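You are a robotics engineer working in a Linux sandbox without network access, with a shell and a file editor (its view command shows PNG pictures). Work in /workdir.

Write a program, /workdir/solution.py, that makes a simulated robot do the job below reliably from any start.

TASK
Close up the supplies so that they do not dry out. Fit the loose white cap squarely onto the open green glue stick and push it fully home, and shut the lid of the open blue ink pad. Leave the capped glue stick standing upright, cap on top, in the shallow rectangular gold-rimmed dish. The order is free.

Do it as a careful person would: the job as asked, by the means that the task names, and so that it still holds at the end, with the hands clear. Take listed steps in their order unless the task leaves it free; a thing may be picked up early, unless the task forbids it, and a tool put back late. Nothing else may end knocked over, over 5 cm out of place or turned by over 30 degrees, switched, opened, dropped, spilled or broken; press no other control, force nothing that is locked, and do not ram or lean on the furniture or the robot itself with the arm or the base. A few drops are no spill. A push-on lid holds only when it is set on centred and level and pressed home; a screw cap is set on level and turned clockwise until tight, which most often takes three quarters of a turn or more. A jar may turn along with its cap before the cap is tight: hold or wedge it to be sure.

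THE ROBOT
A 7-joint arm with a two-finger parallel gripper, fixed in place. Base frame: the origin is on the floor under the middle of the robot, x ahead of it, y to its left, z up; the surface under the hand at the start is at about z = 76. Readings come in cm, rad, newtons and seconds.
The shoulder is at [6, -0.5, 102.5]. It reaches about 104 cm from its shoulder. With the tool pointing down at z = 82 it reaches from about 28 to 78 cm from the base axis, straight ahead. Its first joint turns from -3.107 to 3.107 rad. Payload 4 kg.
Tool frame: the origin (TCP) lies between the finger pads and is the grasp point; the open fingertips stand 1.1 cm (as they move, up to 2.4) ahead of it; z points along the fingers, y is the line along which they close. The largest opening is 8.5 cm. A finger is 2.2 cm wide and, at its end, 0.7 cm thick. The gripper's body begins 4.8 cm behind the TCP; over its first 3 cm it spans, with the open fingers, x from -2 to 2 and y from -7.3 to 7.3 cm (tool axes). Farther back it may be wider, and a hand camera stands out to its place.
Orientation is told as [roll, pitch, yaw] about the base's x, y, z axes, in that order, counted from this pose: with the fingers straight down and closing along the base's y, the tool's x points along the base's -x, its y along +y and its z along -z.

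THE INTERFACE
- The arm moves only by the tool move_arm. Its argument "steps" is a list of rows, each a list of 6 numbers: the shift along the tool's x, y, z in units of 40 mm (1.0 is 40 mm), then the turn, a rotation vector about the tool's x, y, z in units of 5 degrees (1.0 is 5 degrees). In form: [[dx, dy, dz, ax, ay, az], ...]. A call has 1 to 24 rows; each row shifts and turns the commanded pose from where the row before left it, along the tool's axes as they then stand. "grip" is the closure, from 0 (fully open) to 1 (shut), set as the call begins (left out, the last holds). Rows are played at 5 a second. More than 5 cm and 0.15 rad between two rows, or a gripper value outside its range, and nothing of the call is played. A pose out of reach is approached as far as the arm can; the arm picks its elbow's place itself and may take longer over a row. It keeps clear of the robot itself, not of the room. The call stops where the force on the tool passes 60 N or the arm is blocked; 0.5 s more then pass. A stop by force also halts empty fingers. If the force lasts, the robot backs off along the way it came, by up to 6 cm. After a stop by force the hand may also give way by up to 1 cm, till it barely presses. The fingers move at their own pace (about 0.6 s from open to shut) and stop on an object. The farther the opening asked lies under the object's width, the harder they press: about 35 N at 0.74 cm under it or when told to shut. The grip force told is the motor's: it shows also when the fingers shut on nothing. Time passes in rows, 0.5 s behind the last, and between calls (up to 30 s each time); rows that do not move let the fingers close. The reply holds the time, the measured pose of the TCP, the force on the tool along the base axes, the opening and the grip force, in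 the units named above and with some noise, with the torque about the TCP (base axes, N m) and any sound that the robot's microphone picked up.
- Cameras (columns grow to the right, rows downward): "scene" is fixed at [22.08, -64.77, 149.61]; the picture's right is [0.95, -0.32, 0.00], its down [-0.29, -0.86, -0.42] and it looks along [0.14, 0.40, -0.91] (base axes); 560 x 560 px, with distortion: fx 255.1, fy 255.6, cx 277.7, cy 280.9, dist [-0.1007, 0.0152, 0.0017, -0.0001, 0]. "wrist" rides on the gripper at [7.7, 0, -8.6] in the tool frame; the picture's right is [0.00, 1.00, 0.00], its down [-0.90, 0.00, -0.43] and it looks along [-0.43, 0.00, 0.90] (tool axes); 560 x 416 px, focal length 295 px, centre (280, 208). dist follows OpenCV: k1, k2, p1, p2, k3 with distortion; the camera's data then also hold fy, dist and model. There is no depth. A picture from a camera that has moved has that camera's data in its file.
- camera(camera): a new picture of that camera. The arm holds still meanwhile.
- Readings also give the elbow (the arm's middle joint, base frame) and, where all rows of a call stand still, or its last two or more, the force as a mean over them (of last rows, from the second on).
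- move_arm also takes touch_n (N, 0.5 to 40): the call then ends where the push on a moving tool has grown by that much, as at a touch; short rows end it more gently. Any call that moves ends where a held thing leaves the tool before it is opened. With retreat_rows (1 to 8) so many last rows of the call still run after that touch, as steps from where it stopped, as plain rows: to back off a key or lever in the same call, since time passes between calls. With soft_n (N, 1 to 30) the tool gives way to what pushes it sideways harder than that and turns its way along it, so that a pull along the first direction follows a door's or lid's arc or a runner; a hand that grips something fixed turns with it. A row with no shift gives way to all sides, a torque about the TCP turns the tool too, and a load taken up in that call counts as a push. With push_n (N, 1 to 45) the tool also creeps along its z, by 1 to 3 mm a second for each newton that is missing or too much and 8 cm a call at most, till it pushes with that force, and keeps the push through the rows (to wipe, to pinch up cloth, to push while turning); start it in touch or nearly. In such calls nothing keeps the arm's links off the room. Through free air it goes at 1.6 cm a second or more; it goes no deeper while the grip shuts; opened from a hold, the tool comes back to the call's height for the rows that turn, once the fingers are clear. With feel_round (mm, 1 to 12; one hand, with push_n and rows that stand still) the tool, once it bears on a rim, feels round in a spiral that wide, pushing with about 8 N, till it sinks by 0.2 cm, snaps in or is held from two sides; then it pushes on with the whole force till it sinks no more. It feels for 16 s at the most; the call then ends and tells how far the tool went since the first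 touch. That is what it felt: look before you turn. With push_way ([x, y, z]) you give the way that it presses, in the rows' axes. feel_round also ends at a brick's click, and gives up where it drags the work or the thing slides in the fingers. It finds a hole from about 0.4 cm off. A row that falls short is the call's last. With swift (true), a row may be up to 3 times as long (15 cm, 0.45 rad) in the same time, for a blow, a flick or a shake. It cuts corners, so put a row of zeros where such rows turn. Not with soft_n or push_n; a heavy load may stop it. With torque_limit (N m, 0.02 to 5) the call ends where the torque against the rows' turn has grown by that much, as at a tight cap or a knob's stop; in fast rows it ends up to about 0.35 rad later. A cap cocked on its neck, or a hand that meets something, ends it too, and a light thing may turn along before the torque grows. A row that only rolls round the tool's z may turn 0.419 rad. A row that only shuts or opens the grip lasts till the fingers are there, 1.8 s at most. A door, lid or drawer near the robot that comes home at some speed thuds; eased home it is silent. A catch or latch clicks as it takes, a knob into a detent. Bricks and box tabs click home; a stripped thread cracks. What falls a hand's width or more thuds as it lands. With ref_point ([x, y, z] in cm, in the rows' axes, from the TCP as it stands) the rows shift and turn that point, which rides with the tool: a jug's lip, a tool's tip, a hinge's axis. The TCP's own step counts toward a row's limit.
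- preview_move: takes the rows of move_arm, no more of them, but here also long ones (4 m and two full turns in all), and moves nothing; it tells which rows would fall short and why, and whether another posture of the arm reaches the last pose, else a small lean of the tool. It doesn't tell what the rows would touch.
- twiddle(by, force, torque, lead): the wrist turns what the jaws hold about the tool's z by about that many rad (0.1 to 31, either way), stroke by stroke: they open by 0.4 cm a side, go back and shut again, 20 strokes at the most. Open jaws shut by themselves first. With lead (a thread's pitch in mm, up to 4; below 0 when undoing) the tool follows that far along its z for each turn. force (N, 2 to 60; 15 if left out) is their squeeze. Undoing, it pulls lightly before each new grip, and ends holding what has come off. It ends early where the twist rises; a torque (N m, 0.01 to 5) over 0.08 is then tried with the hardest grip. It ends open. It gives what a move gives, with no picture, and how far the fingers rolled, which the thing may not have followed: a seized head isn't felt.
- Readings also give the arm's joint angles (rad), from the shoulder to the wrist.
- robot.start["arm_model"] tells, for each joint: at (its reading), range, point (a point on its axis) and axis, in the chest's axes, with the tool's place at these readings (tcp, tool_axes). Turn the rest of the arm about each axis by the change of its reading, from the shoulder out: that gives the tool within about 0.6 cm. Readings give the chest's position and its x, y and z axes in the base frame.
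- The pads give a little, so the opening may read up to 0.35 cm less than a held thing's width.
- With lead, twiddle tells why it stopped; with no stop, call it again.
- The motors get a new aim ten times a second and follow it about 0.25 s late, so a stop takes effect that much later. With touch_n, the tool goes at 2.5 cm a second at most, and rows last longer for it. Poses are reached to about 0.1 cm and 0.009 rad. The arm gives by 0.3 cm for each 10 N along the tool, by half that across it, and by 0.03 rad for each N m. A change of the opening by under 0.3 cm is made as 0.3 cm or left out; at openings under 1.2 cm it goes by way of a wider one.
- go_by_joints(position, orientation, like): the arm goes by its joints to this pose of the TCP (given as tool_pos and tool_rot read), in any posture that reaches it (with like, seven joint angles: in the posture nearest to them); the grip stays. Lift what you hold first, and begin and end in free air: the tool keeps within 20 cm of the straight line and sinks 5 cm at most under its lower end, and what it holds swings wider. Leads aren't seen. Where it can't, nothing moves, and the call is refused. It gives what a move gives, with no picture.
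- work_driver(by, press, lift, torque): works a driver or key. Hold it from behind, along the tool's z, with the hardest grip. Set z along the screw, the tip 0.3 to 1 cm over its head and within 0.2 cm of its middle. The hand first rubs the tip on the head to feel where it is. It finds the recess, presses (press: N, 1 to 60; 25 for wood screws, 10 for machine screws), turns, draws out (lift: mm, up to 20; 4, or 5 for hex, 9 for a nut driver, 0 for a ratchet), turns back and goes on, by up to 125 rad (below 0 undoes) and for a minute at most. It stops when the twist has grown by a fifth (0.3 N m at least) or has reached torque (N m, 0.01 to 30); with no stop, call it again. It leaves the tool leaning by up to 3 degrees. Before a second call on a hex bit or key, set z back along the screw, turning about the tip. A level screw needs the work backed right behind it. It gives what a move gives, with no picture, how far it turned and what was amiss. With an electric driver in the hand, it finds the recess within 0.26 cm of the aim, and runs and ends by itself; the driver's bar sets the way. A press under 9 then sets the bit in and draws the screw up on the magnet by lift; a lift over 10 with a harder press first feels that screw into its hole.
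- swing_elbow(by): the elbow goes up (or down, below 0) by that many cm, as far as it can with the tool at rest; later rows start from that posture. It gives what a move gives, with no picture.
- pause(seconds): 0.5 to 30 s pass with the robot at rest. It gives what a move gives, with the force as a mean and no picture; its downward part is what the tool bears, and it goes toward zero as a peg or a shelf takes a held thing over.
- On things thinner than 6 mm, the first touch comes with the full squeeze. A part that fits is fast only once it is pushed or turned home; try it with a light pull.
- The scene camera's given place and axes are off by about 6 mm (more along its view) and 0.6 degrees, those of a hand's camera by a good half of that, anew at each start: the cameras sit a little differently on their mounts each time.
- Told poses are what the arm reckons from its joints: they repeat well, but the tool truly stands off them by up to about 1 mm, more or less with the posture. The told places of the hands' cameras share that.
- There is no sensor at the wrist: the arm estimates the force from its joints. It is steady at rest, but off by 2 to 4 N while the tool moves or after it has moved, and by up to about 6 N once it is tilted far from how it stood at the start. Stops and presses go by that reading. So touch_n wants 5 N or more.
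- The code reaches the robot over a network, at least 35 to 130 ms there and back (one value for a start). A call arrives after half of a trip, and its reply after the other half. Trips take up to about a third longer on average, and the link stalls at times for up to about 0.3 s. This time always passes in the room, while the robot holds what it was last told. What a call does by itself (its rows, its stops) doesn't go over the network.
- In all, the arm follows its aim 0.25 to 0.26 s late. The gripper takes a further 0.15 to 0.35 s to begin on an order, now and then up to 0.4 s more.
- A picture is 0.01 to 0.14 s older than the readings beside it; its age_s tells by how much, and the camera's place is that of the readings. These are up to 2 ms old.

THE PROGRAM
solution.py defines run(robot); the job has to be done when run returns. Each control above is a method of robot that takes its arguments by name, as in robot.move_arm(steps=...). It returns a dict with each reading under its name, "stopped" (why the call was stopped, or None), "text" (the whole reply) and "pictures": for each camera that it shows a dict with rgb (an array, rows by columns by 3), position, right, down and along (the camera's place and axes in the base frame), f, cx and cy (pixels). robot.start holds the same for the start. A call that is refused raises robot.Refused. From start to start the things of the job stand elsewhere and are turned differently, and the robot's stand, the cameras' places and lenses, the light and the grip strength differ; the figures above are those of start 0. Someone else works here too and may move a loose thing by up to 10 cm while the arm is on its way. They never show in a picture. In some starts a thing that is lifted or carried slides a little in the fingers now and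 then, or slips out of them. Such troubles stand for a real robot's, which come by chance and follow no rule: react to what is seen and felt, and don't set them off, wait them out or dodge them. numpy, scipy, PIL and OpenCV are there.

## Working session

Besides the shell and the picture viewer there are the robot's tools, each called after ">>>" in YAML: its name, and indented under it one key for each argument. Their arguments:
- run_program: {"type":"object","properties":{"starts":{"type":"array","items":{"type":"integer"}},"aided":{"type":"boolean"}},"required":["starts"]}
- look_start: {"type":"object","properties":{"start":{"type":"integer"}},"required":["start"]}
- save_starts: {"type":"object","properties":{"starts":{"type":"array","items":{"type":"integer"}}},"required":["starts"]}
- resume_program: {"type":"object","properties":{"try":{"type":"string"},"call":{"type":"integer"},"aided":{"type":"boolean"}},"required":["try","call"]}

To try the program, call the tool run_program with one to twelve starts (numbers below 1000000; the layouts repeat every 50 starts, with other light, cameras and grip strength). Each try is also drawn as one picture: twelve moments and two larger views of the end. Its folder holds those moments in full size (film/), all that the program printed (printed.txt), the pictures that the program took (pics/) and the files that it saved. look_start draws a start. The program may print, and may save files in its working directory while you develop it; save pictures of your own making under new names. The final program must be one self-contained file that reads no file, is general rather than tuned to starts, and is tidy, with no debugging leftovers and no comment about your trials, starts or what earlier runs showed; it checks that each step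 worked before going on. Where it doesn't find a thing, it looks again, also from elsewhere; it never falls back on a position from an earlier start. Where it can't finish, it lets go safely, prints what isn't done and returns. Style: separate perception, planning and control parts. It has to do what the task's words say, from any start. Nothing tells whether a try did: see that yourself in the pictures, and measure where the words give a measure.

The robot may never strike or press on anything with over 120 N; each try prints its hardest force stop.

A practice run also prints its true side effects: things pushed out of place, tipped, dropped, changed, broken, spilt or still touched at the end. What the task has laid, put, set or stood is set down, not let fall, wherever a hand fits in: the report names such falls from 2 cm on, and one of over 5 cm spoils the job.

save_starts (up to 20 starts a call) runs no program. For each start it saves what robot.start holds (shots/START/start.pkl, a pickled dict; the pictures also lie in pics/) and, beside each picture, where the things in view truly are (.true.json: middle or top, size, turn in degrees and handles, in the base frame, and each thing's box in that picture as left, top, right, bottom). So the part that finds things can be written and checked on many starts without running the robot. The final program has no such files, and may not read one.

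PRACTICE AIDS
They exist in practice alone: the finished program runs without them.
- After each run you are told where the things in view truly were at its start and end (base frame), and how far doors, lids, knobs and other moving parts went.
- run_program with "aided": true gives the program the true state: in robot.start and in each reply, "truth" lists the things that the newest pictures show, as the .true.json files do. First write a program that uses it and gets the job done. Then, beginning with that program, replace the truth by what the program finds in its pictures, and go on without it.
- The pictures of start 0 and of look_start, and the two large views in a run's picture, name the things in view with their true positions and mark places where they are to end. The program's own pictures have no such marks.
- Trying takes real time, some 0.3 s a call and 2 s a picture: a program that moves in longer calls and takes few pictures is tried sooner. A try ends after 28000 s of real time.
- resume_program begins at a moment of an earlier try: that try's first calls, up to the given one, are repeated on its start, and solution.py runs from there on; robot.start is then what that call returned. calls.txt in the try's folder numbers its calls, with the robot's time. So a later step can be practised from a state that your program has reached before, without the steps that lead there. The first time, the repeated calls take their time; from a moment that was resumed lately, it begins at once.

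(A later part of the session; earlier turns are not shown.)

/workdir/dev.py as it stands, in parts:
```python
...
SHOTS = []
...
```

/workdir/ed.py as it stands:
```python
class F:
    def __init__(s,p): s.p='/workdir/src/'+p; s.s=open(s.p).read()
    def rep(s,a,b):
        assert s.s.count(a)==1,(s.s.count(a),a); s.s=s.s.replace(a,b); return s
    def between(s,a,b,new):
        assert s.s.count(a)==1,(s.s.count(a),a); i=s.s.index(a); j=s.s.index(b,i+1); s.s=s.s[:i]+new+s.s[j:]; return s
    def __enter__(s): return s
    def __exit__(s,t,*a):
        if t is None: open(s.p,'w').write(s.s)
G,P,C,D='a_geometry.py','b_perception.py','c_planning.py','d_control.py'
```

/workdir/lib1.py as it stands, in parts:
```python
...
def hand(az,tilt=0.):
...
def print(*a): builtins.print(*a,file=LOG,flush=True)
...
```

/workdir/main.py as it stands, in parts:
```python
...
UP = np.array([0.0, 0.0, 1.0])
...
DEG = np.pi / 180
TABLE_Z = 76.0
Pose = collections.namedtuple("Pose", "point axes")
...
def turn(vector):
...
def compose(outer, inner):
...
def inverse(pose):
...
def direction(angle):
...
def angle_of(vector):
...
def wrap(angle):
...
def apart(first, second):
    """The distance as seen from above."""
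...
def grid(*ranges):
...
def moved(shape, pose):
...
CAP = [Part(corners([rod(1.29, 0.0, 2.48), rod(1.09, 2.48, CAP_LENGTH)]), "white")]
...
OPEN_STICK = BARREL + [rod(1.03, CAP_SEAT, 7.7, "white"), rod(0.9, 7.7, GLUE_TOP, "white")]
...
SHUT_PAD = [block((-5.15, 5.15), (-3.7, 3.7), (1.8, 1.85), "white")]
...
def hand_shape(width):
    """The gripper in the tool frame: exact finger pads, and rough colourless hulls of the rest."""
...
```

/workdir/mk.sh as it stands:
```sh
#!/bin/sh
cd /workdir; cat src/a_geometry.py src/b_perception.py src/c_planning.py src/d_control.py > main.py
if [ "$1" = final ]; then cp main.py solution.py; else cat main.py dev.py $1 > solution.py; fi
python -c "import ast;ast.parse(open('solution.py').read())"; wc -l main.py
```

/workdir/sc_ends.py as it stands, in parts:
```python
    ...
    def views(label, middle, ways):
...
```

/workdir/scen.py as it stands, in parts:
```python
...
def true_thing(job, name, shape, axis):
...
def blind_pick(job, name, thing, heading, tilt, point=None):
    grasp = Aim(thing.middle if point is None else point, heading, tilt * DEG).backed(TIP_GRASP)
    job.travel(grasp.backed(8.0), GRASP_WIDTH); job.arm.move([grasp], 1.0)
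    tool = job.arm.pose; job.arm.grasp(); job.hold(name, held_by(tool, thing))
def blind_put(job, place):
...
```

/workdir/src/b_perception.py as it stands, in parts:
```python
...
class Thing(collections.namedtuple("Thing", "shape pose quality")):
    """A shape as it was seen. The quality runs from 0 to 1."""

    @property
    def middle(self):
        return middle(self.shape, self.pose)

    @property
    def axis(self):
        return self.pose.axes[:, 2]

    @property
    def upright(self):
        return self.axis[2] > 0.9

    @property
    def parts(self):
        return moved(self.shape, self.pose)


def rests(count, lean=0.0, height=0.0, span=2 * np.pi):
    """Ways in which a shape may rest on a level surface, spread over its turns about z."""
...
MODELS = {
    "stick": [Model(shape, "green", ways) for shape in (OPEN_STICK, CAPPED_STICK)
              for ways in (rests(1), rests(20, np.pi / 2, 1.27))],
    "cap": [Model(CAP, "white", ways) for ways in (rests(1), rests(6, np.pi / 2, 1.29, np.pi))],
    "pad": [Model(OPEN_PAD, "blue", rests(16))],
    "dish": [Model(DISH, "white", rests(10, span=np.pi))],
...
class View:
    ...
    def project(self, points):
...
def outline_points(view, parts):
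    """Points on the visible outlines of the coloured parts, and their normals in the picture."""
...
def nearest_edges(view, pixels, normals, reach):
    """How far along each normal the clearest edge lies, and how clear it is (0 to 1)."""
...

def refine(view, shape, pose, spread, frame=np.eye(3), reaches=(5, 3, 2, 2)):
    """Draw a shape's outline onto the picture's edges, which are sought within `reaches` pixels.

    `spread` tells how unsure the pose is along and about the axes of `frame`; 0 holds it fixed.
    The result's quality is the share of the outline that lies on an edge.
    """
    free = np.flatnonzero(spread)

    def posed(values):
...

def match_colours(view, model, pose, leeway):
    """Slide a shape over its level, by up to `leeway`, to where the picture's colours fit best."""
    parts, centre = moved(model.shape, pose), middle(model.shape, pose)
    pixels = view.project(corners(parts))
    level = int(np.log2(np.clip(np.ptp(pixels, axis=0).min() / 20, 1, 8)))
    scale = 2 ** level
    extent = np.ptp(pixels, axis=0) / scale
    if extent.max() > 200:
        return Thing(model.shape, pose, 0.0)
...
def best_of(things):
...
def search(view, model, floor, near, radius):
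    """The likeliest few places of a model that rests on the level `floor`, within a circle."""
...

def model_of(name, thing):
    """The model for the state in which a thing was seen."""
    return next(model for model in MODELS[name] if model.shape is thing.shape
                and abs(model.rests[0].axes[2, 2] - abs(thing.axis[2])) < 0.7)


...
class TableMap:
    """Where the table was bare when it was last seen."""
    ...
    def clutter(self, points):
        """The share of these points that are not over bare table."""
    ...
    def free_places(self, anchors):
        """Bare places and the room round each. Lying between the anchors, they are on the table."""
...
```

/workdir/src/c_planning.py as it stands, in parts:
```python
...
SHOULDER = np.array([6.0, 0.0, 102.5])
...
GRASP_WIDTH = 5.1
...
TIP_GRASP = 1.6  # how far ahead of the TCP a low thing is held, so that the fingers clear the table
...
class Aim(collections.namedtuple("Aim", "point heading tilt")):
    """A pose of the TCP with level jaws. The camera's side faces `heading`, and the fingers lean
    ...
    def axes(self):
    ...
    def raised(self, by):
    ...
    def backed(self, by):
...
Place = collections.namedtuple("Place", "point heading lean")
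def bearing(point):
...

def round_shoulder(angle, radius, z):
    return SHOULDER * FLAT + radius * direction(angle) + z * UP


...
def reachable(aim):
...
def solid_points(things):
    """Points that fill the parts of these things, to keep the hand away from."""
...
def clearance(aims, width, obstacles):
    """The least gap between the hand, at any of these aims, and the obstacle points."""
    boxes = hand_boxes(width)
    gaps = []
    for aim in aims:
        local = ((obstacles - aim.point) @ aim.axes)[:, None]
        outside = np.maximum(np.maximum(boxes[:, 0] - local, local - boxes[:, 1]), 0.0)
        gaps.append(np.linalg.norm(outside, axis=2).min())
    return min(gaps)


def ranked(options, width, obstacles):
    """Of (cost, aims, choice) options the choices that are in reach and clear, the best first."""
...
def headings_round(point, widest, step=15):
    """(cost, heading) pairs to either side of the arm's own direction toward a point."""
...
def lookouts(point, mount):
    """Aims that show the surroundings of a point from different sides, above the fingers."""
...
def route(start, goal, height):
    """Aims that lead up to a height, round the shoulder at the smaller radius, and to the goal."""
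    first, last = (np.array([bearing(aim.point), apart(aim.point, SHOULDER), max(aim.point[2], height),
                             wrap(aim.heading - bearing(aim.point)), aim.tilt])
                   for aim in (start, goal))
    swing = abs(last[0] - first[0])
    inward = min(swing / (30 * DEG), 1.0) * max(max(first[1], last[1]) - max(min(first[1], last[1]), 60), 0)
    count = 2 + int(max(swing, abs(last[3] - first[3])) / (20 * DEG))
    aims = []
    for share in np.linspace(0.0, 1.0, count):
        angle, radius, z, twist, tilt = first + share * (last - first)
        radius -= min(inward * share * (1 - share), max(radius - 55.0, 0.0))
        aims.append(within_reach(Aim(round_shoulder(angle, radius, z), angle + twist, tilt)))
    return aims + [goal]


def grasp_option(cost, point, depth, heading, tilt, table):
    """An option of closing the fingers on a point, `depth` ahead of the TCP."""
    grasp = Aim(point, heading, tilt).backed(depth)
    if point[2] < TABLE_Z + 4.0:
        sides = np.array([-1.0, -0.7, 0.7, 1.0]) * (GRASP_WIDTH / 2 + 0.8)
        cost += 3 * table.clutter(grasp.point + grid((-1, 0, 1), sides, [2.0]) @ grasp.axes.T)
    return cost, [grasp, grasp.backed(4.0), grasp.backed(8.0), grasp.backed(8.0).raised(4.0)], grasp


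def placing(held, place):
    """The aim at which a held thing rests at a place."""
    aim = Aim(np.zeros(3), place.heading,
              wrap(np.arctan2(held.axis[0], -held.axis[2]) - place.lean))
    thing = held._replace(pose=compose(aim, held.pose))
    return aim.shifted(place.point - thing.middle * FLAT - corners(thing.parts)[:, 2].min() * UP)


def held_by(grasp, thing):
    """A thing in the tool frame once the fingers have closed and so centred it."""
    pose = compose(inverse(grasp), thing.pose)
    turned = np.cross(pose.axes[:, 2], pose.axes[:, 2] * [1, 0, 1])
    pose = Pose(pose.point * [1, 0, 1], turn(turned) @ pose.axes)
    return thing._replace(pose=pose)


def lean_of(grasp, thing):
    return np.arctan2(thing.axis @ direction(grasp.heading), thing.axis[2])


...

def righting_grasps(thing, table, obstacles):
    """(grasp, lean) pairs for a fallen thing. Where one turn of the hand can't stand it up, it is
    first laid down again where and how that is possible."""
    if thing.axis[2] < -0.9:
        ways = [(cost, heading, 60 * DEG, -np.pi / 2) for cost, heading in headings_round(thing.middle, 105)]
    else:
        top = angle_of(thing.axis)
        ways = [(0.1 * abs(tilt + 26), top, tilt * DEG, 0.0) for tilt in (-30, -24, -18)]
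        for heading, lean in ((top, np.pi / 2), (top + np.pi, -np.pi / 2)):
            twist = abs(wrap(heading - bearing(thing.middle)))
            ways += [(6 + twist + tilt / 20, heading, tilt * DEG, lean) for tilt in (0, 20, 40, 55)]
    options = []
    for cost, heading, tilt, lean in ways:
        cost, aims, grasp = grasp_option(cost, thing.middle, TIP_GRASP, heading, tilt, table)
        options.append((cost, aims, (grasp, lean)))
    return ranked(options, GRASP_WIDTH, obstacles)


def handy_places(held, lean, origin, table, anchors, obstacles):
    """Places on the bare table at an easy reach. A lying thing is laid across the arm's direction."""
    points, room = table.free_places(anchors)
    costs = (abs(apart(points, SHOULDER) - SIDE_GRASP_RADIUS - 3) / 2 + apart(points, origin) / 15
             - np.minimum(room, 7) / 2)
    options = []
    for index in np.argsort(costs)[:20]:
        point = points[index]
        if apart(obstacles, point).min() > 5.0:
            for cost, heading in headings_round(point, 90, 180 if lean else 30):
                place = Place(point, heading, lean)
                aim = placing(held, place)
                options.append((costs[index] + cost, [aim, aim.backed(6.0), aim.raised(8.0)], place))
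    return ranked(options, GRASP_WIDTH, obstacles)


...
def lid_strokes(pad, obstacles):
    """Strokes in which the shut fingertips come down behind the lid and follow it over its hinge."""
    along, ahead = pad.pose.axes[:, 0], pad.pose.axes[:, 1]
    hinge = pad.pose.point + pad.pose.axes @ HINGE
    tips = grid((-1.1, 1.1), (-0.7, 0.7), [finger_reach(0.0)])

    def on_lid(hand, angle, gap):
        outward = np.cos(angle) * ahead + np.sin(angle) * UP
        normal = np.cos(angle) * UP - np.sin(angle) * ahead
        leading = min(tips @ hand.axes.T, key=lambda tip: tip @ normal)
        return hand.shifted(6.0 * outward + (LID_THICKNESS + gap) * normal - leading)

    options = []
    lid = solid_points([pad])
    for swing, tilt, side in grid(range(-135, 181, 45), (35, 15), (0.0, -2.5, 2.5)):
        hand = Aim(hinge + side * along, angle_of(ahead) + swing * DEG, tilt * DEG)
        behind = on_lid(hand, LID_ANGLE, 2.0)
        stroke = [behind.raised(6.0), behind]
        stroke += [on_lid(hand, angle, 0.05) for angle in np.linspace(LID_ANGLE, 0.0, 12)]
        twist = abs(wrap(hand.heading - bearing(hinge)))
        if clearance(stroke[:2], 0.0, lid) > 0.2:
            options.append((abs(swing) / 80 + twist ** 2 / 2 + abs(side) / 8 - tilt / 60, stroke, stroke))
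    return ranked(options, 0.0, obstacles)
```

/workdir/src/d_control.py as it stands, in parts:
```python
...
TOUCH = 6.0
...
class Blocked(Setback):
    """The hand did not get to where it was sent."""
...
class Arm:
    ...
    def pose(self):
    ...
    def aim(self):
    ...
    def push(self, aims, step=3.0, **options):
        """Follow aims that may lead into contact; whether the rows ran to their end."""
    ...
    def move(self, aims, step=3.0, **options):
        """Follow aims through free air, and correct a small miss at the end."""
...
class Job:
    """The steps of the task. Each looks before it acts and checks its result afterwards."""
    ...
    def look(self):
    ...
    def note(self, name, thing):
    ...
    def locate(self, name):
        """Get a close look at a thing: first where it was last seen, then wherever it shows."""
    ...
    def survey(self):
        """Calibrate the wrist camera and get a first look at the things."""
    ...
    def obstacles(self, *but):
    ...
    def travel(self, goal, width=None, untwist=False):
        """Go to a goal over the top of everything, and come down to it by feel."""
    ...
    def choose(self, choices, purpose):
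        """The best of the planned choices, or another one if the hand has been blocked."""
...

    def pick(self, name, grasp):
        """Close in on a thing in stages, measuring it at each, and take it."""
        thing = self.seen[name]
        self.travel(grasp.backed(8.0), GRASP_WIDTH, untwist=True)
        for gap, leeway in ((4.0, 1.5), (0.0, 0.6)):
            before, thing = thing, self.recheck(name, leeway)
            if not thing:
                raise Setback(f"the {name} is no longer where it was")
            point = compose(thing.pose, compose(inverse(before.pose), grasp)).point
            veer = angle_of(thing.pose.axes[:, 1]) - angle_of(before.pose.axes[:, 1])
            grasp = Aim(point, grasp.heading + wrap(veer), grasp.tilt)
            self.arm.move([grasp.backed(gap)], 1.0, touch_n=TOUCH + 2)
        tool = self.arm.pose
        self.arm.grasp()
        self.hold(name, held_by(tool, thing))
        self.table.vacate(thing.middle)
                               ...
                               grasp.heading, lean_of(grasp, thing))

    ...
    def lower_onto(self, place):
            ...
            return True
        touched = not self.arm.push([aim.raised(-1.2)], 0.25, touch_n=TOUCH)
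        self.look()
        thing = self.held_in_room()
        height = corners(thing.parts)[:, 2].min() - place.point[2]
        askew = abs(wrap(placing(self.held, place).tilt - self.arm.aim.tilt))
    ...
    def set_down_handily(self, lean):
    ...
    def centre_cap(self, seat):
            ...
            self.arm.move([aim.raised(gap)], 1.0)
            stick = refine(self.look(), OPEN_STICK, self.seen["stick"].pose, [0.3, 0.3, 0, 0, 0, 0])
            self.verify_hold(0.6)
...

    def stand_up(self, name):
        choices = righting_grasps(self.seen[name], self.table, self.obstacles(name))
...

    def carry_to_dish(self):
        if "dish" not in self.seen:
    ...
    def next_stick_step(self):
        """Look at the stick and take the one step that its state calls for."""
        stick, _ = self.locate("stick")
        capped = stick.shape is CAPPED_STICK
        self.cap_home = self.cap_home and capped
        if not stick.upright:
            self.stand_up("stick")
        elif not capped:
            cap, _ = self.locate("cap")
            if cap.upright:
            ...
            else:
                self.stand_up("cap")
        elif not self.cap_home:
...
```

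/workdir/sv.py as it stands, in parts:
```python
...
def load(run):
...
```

```bash
cd /workdir && grep -n "carry_to_dish" runs/018_start41/log.txt | head -1; sed -n '/> carry_to_dish/,$p' runs/018_start41/log.txt | cut -c1-210 | head -60; grep -h SLID runs/018_*/log.txt
```

```text
101:> carry_to_dish
> carry_to_dish
> pick stick
    #77 move n=3  [56.47, -21.51, 98.02] F [-0.6, -1.6, -2.6] w 5.64 0.0 q [-0.4, 0.3, 0.0, 2.1, -0.0, -0.0, -0.0] t 152.8   {"joints allow a turn about the tool's z of": '[4.538, -4.538]'}
    #78 go_b n=0  [65.22, -26.07, 98.03] F [-0.9, -1.0, -2.1] w 5.64 0.0 q [-0.4, 0.5, 0.0, 2.0, 0.0, -0.5, -0.0] t 154.7   
    #79 move n=2  [65.21, -26.04, 98.02] F [-0.9, -0.9, -2.2] w 5.64 0.2 q [-0.4, 0.5, 0.0, 2.0, 0.0, -0.5, -0.0] t 155.7   {"joints allow a turn about the tool's z of": '[6.109, -6.109]'}
    #80 move n=2 {'grip': 0.4} [65.21, -26.02, 97.94] F [-0.9, -1.4, -2.2] w 5.16 0.1 q [-0.4, 0.5, 0.0, 2.0, 0.0, -0.5, -0.0] t 157.0   {"joints allow a turn about the tool's z of": '[6.109, -6.109]'}
    #81 move n=15 {'touch_n': 12.0} [65.09, -26.0, 85.68] F [0.5, -1.7, 0.0] w 5.16 0.1 q [-0.4, 0.8, 0.0, 2.1, 0.0, -0.8, -0.0] t 162.9   {"joints allow a turn about the tool's z of": '[5.411, -5.585]'}
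> recheck stick
  shot 18 
  note stick capped q0.67 mid [ 72.12 -29.06  80.68] ax [0. 0. 1.] TRUE [72.2, -29.1, 80.1] tilt 0
    #83 move n=7 {'touch_n': 8.0} [68.36, -27.47, 83.64] F [0.5, -0.9, -1.0] w 5.16 0.0 q [-0.4, 0.9, 0.0, 2.0, 0.0, -0.7, -0.0] t 165.8   {"joints allow a turn about the tool's z of": '[5.411, -5.585]'}
> recheck stick
  shot 19 
  note stick capped q0.59 mid [ 72.12 -29.1   80.68] ax [0. 0. 1.] TRUE [72.2, -29.1, 80.1] tilt 0
    #85 move n=7 {'touch_n': 8.0} [71.54, -28.87, 81.69] F [0.0, -1.4, -1.0] w 5.16 0.1 q [-0.4, 1.0, 0.0, 1.8, -0.0, -0.7, -0.0] t 168.6   {"joints allow a turn about the tool's z of": '[5.411, -5.585]'}
    #86 move n=1 {'grip': 0.8} [71.54, -28.87, 81.69] F [0.3, -1.3, -1.1] w 2.44 24.7 q [-0.4, 1.0, 0.0, 1.8, -0.0, -0.7, -0.0] t 170.0   {"joints allow a turn about the tool's z of": '[5.411, -5.585]'}
    #87 move n=2  [71.54, -28.87, 81.69] F [0.2, -1.4, -1.0] w 2.44 24.5 q [-0.4, 1.0, 0.0, 1.8, -0.0, -0.7, -0.0] t 170.9   {"joints allow a turn about the tool's z of": '[5.411, -5.585]'}
> locate dish
    #89 move n=24  [58.28, -48.61, 90.24] F [0.1, -0.8, -1.8] w 1.48 0.1 q [-0.7, 0.7, 0.0, 1.8, 0.1, -0.3, -0.1] t 174.4 stopped in row 13: the held thing left the tool; the command  {"joints allow a turn abou
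    #90 move n=3  [58.3, -48.59, 90.22] F [0.3, -0.9, -1.8] w 1.76 0.1 q [-0.7, 0.7, 0.1, 1.8, 0.1, -0.3, -0.1] t 175.6   {"joints allow a turn about the tool's z of": '[6.109, -6.109]'}
< locate raised Setback('what was held has slipped out')
< carry_to_dish raised Setback('what was held has slipped out')
> free_hand
> locate stick
    #92 move n=9  [46.2, -36.64, 92.78] F [-0.2, -2.2, 0.2] w 1.76 0.0 q [-0.7, 0.4, 0.1, 2.2, 0.0, -0.2, -0.1] t 178.0   {"joints allow a turn about the tool's z of": '[5.061, -5.061]'}
  shot 20 
  note stick capped q0.67 mid [ 67.62 -44.12  77.27] ax [0.73 0.69 0.  ] TRUE [66.7, -44.2, 78.4] tilt 73
> stand_up stick
< stand_up raised Setback('there is no clear way to take the fallen stick')
> free_hand
> locate stick
    #95 move n=7  [53.69, -33.51, 92.61] F [0.1, -1.0, -0.7] w 1.76 0.1 q [-0.6, 0.5, 0.0, 2.1, 0.0, -0.2, -0.1] t 181.5   {"joints allow a turn about the tool's z of": '[5.236, -5.236]'}
  shot 21 
  note stick capped q0.58 mid [ 67.3  -44.19  77.27] ax [0.7  0.72 0.  ] TRUE [66.7, -44.2, 78.4] tilt 73
> stand_up stick
< stand_up raised Setback('there is no clear way to take the fallen stick')
> free_hand
> locate stick
    #98 move n=3  [53.44, -33.56, 92.59] F [0.4, -1.7, -1.0] w 1.76 0.0 q [-0.6, 0.4, 0.0, 2.1, 0.0, -0.2, -0.1] t 184.8   {"joints allow a turn about the tool's z of": '[5.236, -5.236]'}
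  shot 22 
  note stick capped q0.57 mid [ 67.32 -44.21  77.27] ax [0.7  0.72 0.  ] TRUE [66.7, -44.2, 78.4] tilt 73
> stand_up stick
< stand_up raised Setback('there is no clear way to take the fallen stick')
> free_hand
> locate stick
    #101 move n=3  [53.44, -33.56, 92.59] F [0.5, -1.7, -1.1] w 1.76 0.1 q [-0.6, 0.4, 0.0, 2.1, 0.0, -0.2, -0.1] t 187.6   {"joints allow a turn about the tool's z of": '[5.236, -5.236]'}
  shot 23 
  note stick capped q0.60 mid [ 67.32 -44.22  77.27] ax [0.7  0.72 0.  ] TRUE [66.7, -44.2, 78.4] tilt 73
> stand_up stick
< stand_up raised Setback('there is no clear way to take the fallen stick')
> free_hand
> locate stick
    #104 move n=3  [53.44, -33.56, 92.59] F [0.5, -1.7, -1.1] w 1.76 0.1 q [-0.6, 0.4, 0.0, 2.1, 0.0, -0.2, -0.1] t 190.3   {"joints allow a turn about the tool's z of": '[5.236, -5.236]'}
  shot 24 
  note stick capped q0.57 mid [ 67.32 -44.22  77.27] ax [0.7  0.72 0.  ] TRUE [66.7, -44.2, 78.4] tilt 73
> stand_up stick
< stand_up raised Setback('there is no clear way to take the fallen stick')
> free_hand
> locate stick
    #107 move n=3  [53.44, -33.56, 92.59] F [0.4, -1.6, -1.1] w 1.76 0.1 q [-0.6, 0.4, 0.0, 2.1, 0.0, -0.2, -0.1] t 192.8   {"joints allow a turn about the tool's z of": '[5.236, -5.236]'}
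  shot 22 held capped q0.63 mid [ 34.46 -87.56  81.35] ax [ 0.   -0.02  1.  ] SLID TRUE [34.6, -87.5, 80.8] tilt 1
  shot 19 held capped q0.71 mid [ 70.35 -28.59  92.57] ax [ 0.28 -0.12  0.95] SLID TRUE [70.2, -28.6, 92.1] tilt 18
```

View /workdir/runs/018_start41/film.png

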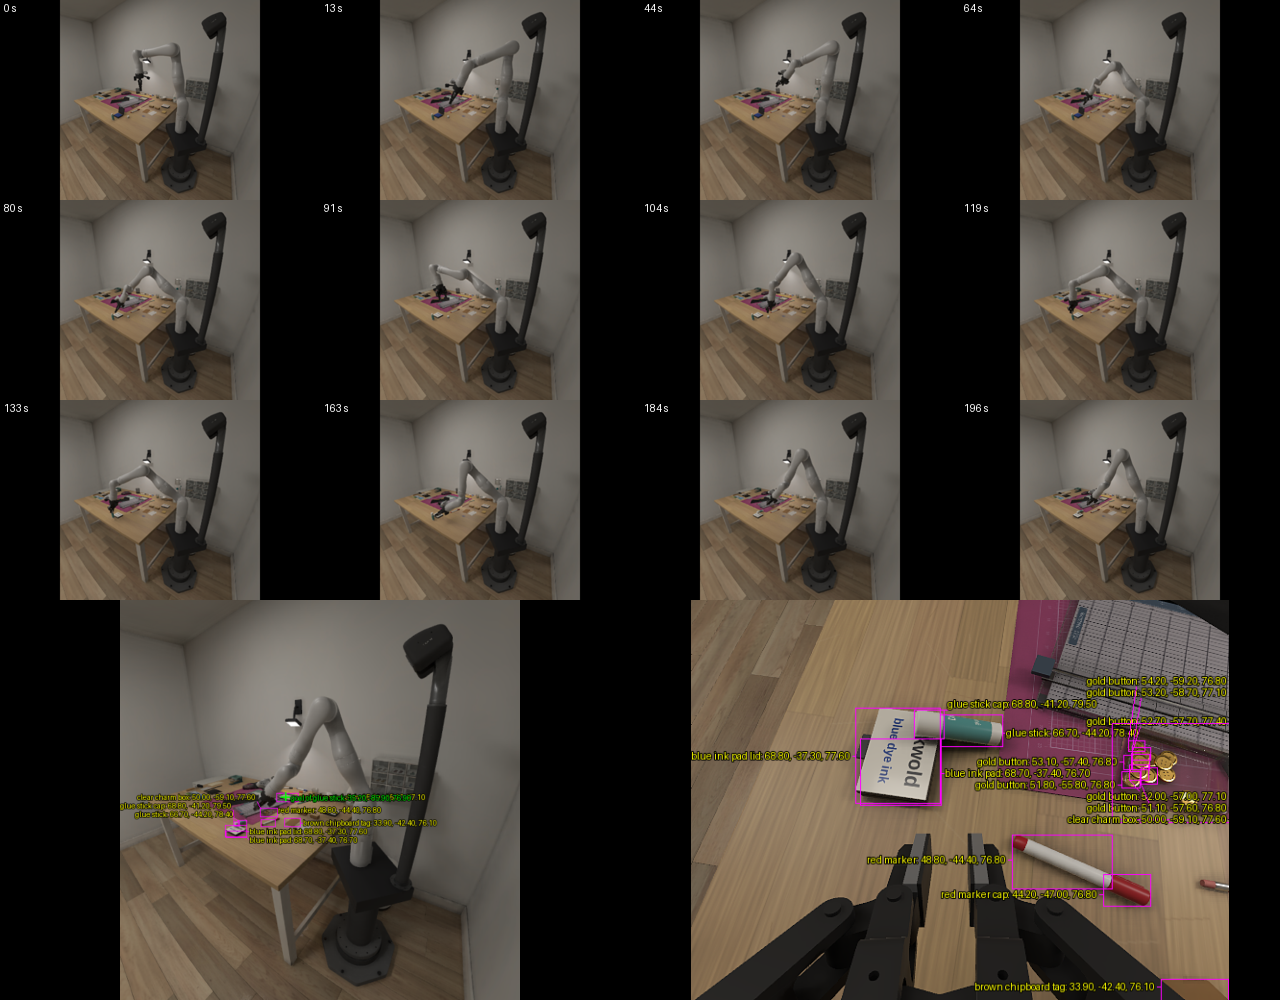

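```bash
cd /workdir && export OMP_NUM_THREADS=1 && cat > e.py <<'E'
from ed import *
with F(P) as f:
    f.between('''def refine(view, shape''','''def match_colours''','''def refine(views, shape, pose, spread, frame=np.eye(3), reaches=(5, 3, 2, 2)):
    """Draw a shape's outline onto the pictures' edges, which are sought within `reaches` pixels.

    `spread` tells how unsure the pose is along and about the axes of `frame`; 0 holds it fixed.
    The result's quality is the share of the outline that lies on an edge.
    """
    free = np.flatnonzero(spread)

    def posed(values):
        change = np.zeros(6)
        change[free] = values * np.asarray(spread)[free]
        return Pose(pose.point + frame @ change[:3], turn(frame @ change[3:]) @ pose.axes)

    def misses(values):
        trial = posed(values)
        return np.concatenate([
            np.sum((view.project(trial.point + local @ trial.axes.T) - edges) * normals, axis=1)
            for view, local, edges, normals in matches])

    def cost(values):
        gaps = misses(values) / (0.3 * reach)
        return np.append(np.sign(gaps) * np.sqrt(weights * np.log1p(gaps ** 2)), 1.5 * values)

    best = np.zeros(len(free))
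    for reach in reaches:
        now, matches, weights = posed(best), [], []
        for view in views:
            points, normals = outline_points(view, moved(shape, now))
            if len(points) < 10:
                return Thing(shape, now, 0.0)
            offsets, clearness = nearest_edges(view, view.project(points), normals, reach)
            edges = view.project(points) + offsets[:, None] * normals
            matches.append((view, (points - now.point) @ now.axes, edges, normals))
            weights = np.append(weights, clearness)
        best = least_squares(cost, best, max_nfev=12).x
    return Thing(shape, posed(best), np.mean(weights * (abs(misses(best)) < 1.0)))


''')
    f.s=f.s.replace('refine(view, ','refine([view], ')
    f.rep('''def model_of(''','''def triangulate(views, thing):
    """The pose of a fallen thing, which may lie on or lean against others, from several sides."""
    along = direction(angle_of(thing.axis))
    frame = np.column_stack([along, np.cross(UP, along), UP])
    centre = middle(thing.shape, Pose(np.zeros(3), np.eye(3)))
    shape = moved(thing.shape, Pose(-centre, np.eye(3)))
    ray = views[0].camera.point - thing.middle
    spread, pitches = ([1, 1, 1, 0, 0, 0.2], [0]) if thing.shape is CAP else ([1, 1, 1, 0, 0.2, 0.2], [0, -0.3, 0.3])
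    best = best_of(
        refine(views, shape, Pose(thing.middle + height * ray / ray[2], turn(pitch * frame[:, 1]) @ thing.pose.axes),
               spread, frame, (8, 5, 3, 2, 2))
        for height, pitch in grid(np.arange(0.0, 3.3, 0.8), pitches))
    return Thing(thing.shape, compose(best.pose, Pose(-centre, np.eye(3))), best.quality)


def model_of(''')
with F(D) as f:
    f.rep('refine(self.look(), OPEN_STICK','refine([self.look()], OPEN_STICK')
with F(C) as f:
    f.rep('''        gaps.append(np.linalg.norm(outside, axis=2).min())
''','''        gaps.append(np.linalg.norm(outside, axis=2).min())
        gaps.append(aim.point[2] + (boxes[1:] * aim.axes[2]).min(axis=1).sum(axis=1).min() - TABLE_Z)
''')
    f.rep('''    """The least gap between the hand, at any of these aims, and the obstacle points."""''','''    """The least gap from the hand at any of these aims to the obstacle points, or from its body
    to the table."""''')
    f.between('''def grasp_option(''','''def placing(''','''def grasp_option(cost, point, depth, heading, tilt, table, width=GRASP_WIDTH):
    """An option of closing the fingers on a point, `depth` ahead of the TCP."""
    grasp = Aim(point, heading, tilt).backed(depth)
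    if point[2] < TABLE_Z + 4.0:
        sides = np.array([-1.0, -0.7, 0.7, 1.0]) * (width / 2 + 0.8)
        cost += 3 * table.clutter(grasp.point + grid((-1, 0, 1), sides, [2.0]) @ grasp.axes.T)
        grasp = grasp.raised(0.25 * abs(np.sin(tilt)))  # a leaning finger's corner hangs lower
    return cost, [grasp, grasp.backed(4.0), grasp.backed(8.0), grasp.backed(8.0).raised(4.0)], grasp


''')
    f.between('''    pose = compose(inverse(grasp), thing.pose)
    turned''','''def lean_of''','''    local = thing._replace(pose=compose(inverse(grasp), thing.pose))
    square = Pose(np.zeros(3), turn([0.0, np.arctan2(local.axis[0], local.axis[2]), 0.0]))
    return thing._replace(pose=square._replace(point=local.middle * [1, 0, 1] - middle(thing.shape, square)))


''')
    f.between('''def righting_grasps(''','''def handy_places(''','''def righting_grasps(thing, table, obstacles):
    """(grasp, opening, lean at which to set it down) for a fallen thing.

    Where one turn of the hand can't stand it up, it is first laid down where that is possible.
    If no square grasp is in reach, wide jaws come down askew and turn the thing as they close.
    """
    def options(headings, offsets, width):
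        for (cost, heading), offset, tilt in itertools.product(headings, offsets, (-30, -24, 0, 20, 40, 50, 60)):
            cost, aims, grasp = grasp_option(
                cost + abs(heading_twist(thing.middle, heading)) / 2 + abs(tilt) / 40 + abs(offset) / 3,
                thing.middle + offset * thing.axis, TIP_GRASP, heading, tilt * DEG, table, width)
            leans = [0.0] * (width == GRASP_WIDTH and offset == 0) + [np.pi / 2, -np.pi / 2]
            for lean in leans:
                if -31 * DEG < placing(held_by(grasp, thing), Place(UP, 0.0, lean)).tilt < 67 * DEG:
                    yield cost + 3 * abs(lean), aims, (grasp, width, lean)
                    break

    def skewed(*skews):
        return [(abs(skew) / 20, angle_of(thing.axis) + (half + skew) * DEG) for half in (0, 180) for skew in skews]

    if thing.axis[2] < -0.9:
        return ranked(options(headings_round(thing.middle, 105), [0], GRASP_WIDTH), GRASP_WIDTH, obstacles)
    offsets, skews = ([0], (-25, 25)) if thing.shape is CAP else ([0, -2.5, 2.5], (-20, 20, -40, 40))
    return (ranked(options(skewed(0), offsets, GRASP_WIDTH), GRASP_WIDTH, obstacles)
            + ranked(options(skewed(*skews), offsets, 7.8), 7.8, obstacles))


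''')
    f.rep('''def round_shoulder(''','''def heading_twist(point, heading):
    return wrap(heading - bearing(point))


def round_shoulder(''')
    f.rep('wrap(aim.heading - bearing(aim.point))','heading_twist(aim.point, aim.heading)')
    f.rep('abs(wrap(hand.heading - bearing(hinge)))','abs(heading_twist(hinge, hand.heading))')
with F(D) as f:
    f.rep('def pick(self, name, grasp):','def pick(self, name, grasp, width=GRASP_WIDTH):')
    f.rep('self.travel(grasp.backed(8.0), GRASP_WIDTH, untwist=True)','self.travel(grasp.backed(8.0), width, untwist=True)')
    f.rep('''            self.arm.move([grasp.backed(gap)], 1.0, touch_n=TOUCH + 2)
''','''            if not self.arm.push([grasp.backed(gap)], 1.0, touch_n=TOUCH + 2):
                if np.linalg.norm(self.arm.pose.point - grasp.point) > 1.0:
                    raise Blocked(f"the fingers met something on their way to the {name}")
                self.arm.push([self.arm.aim.raised(0.5)])
''')
    f.between('''    def stand_up(self, name):''','''    def carry_to_dish''','''    def stand_up(self, name, first_view):
        """Stand a fallen thing up, or at least lay it where that can be done next."""
        thing = self.seen[name]
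        if abs(thing.axis[2]) < 0.5:
            self.travel(max(lookouts(thing.middle, self.mount)[:4], key=lambda aim: np.linalg.norm(
                compose(aim, self.mount).point - first_view.camera.point)))
            thing = self.note(name, triangulate([first_view, self.look()], thing))
        choices = (righting_grasps(thing, self.table, self.obstacles(name))
                   or righting_grasps(thing, self.table, solid_points([])))
        grasp, width, lean = self.choose(choices, f"take the fallen {name}")
        self.pick(name, grasp, width)
        self.set_down_handily(lean)

''')
    f.rep('''        stick, _ = self.locate("stick")
        capped''','''        stick, view = self.locate("stick")
        capped''')
    f.rep('self.stand_up("stick")','self.stand_up("stick", view)')
    f.rep('cap, _ = self.locate("cap")','cap, view = self.locate("cap")')
    f.rep('self.stand_up("cap")','self.stand_up("cap", view)')
    f.rep('''        touched = not self.arm.push([aim.raised(-1.2)], 0.25, touch_n=TOUCH)
''','''        touched = not self.arm.push([aim.raised(-1.2)], 0.25, touch_n=TOUCH)
        if place.lean:
            return True
''')
E
python e.py && ./mk.sh && cat > y.py <<'E'
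from sv import *
import time
np.set_printoptions(suppress=True,precision=2)
S=load('018_start41')
V=[view(s,moved(hand_shape(s['width']),Pose(*s['tool']))) for s in S[20:23]]
print([v.camera.point for v in V])
t=best_of(x for m in MODELS['stick'] for x in search(V[0],m,76,np.array([66,-44,76.]),17)); print(t.middle,t.axis,t.quality)
t0=time.time(); u=triangulate(V[:2],t); print(u.middle,u.axis,u.quality,time.time()-t0)
print(S[20]['truth']['glue stick'],S[20]['truth']['glue stick cap'])
pad=Thing(SHUT_PAD,Pose(np.array([68.8,-37.3,76]),turn(135*DEG*UP)),1)
t0=time.time()
for g,w,l in righting_grasps(u,TableMap(),solid_points([pad]))[:8]: print(g.point,heading_twist(g.point,g.heading)/DEG,g.tilt/DEG,w,l)
print(time.time()-t0)
E
python y.py
```

```text
1440 main.py
[array([ 45.3 , -36.54, 105.03]), array([ 52.8 , -33.53, 104.86]), array([ 52.56, -33.58, 104.84])]
[ 67.62 -44.12  77.27] [0.73 0.69 0.  ] 0.6705083589806978
[ 66.87 -43.7   78.42] [0.54 0.79 0.29] 0.8474580417321601 3.115906238555908
{'name': 'glue stick', 'centre': [66.7, -44.2, 78.4], 'size': [2.5, 2.5, 8.3], 'yaw': -173.0, 'tilt': 73, 'foot_top_z': [75.7, 81.1]} {'name': 'glue stick cap', 'centre': [68.8, -41.2, 79.5], 'size': [2.7, 2.6, 2.7], 'yaw': 91.0, 'tilt': 73, 'foot_top_z': [77.6, 81.4]}
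[ 66.03 -44.29  79.8 ] 71.84805433191113 40.0 7.8 1.5707963267948966
[ 65.87 -44.41  79.64] 71.99209283742567 50.0 7.8 1.5707963267948966
[ 65.77 -44.67  79.08] -67.79932855911285 40.0 7.8 -1.5707963267948966
[ 65.74 -44.5   79.43] 72.10910432378618 59.99999999999999 7.8 1.5707963267948966
[ 64.98 -45.81  79.28] 53.26294580451826 20.0 7.8 1.5707963267948966
[ 65.46 -45.12  79.28] -47.37958211096475 20.0 7.8 -1.5707963267948966
[ 64.52 -45.94  79.08] 53.55994068693116 40.0 7.8 1.5707963267948966
[ 64.33 -45.99  78.91] 53.68231267489162 50.0 7.8 1.5707963267948966
0.6992349624633789
```

```bash
cd /workdir && export OMP_NUM_THREADS=1 && cat > e.py <<'E'
from ed import *
with F(P) as f:
    f.rep('''and abs(model.rests[0].axes[2, 2] - abs(thing.axis[2])) < 0.7)''','''and (model.rests[0].axes[2, 2] < 0.5) == thing.lying)''')
    f.rep('''    @property
    def parts(self):''','''    @property
    def lying(self):
        return abs(self.axis[2]) < 0.9

    @property
    def parts(self):''')
with F(D) as f:
    f.rep('if abs(thing.axis[2]) < 0.5:','if thing.lying:')
E
python e.py; cat > sc_ends.py <<'E'
def scenario(spy):
    global _run
    _run = lambda r: None
    rng = np.random.default_rng(int(spy.start['tool_pos'][2] * 100))
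    job = Job(spy); job.survey(); cap, _ = job.locate('cap'); b = bearing(cap.middle)
    def shot(label, top):
        job.look(); SHOTS[-1]['label'] = label; SHOTS[-1]['top'] = top
    def views(label, c, ways, n=2):
        for aim in lookouts(c.middle, job.mount)[:n]: job.travel(aim, 5.1); shot(label + ' far', c.axis)
        for heading, tilt in ways:
            g = Aim(c.middle, heading, tilt * DEG).backed(TIP_GRASP)
            if not all(reachable(g.backed(k)) for k in (4, 8)): continue
            job.travel(g.backed(8.0), GRASP_WIDTH, True); shot(label + ' 8', c.axis)
            job.arm.move([g.backed(4.0)]); shot(label + ' 4', c.axis)
    views('up', cap, [(b, 0), (b + .6, 50)], 1)
    side = -1 if b > 0 else 1
    blind_pick(job, 'cap', cap, b + side * 1.0, 60)
    pts, room = job.table.free_places(list(job.anchors.values()))
    ok = [(abs(apart(p, SHOULDER) - 50) / 3 - min(r, 7) - min(apart(p, job.seen['stick'].middle), 20) / 2, i) for i, (p, r) in enumerate(zip(pts, room))]
    spot = pts[min(ok)[1]]; b = bearing(spot); h = b + rng.choice([-1, 1]) * rng.uniform(1.0, 2.0)
    blind_put(job, Place(spot, h, np.pi / 2))
    job.look(); c = true_thing(job, 'cap', CAP, direction(h))
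    views('lying', c, [(h, -26), (h + np.pi, -26), (h + np.pi, 60), (h, 60)], 4)
    c = true_thing(job, 'cap', CAP, direction(h))
    blind_pick(job, 'cap', c, h, 60, c.middle + .2 * UP); blind_put(job, Place(spot, h, np.pi))
    job.look(); c = true_thing(job, 'cap', CAP, -UP)
    views('down', c, [(b, 0), (b + .6, 50)], 2)
E
sed -i 's/job.travel(grasp.backed(8.0), GRASP_WIDTH); job.arm.move/job.travel(grasp.backed(8.0), GRASP_WIDTH, True); job.arm.move/' sc_lib.py; cat sc_lib.py sc_ends.py > scen.py; ./mk.sh scen.py
```

```text
1444 main.py
```

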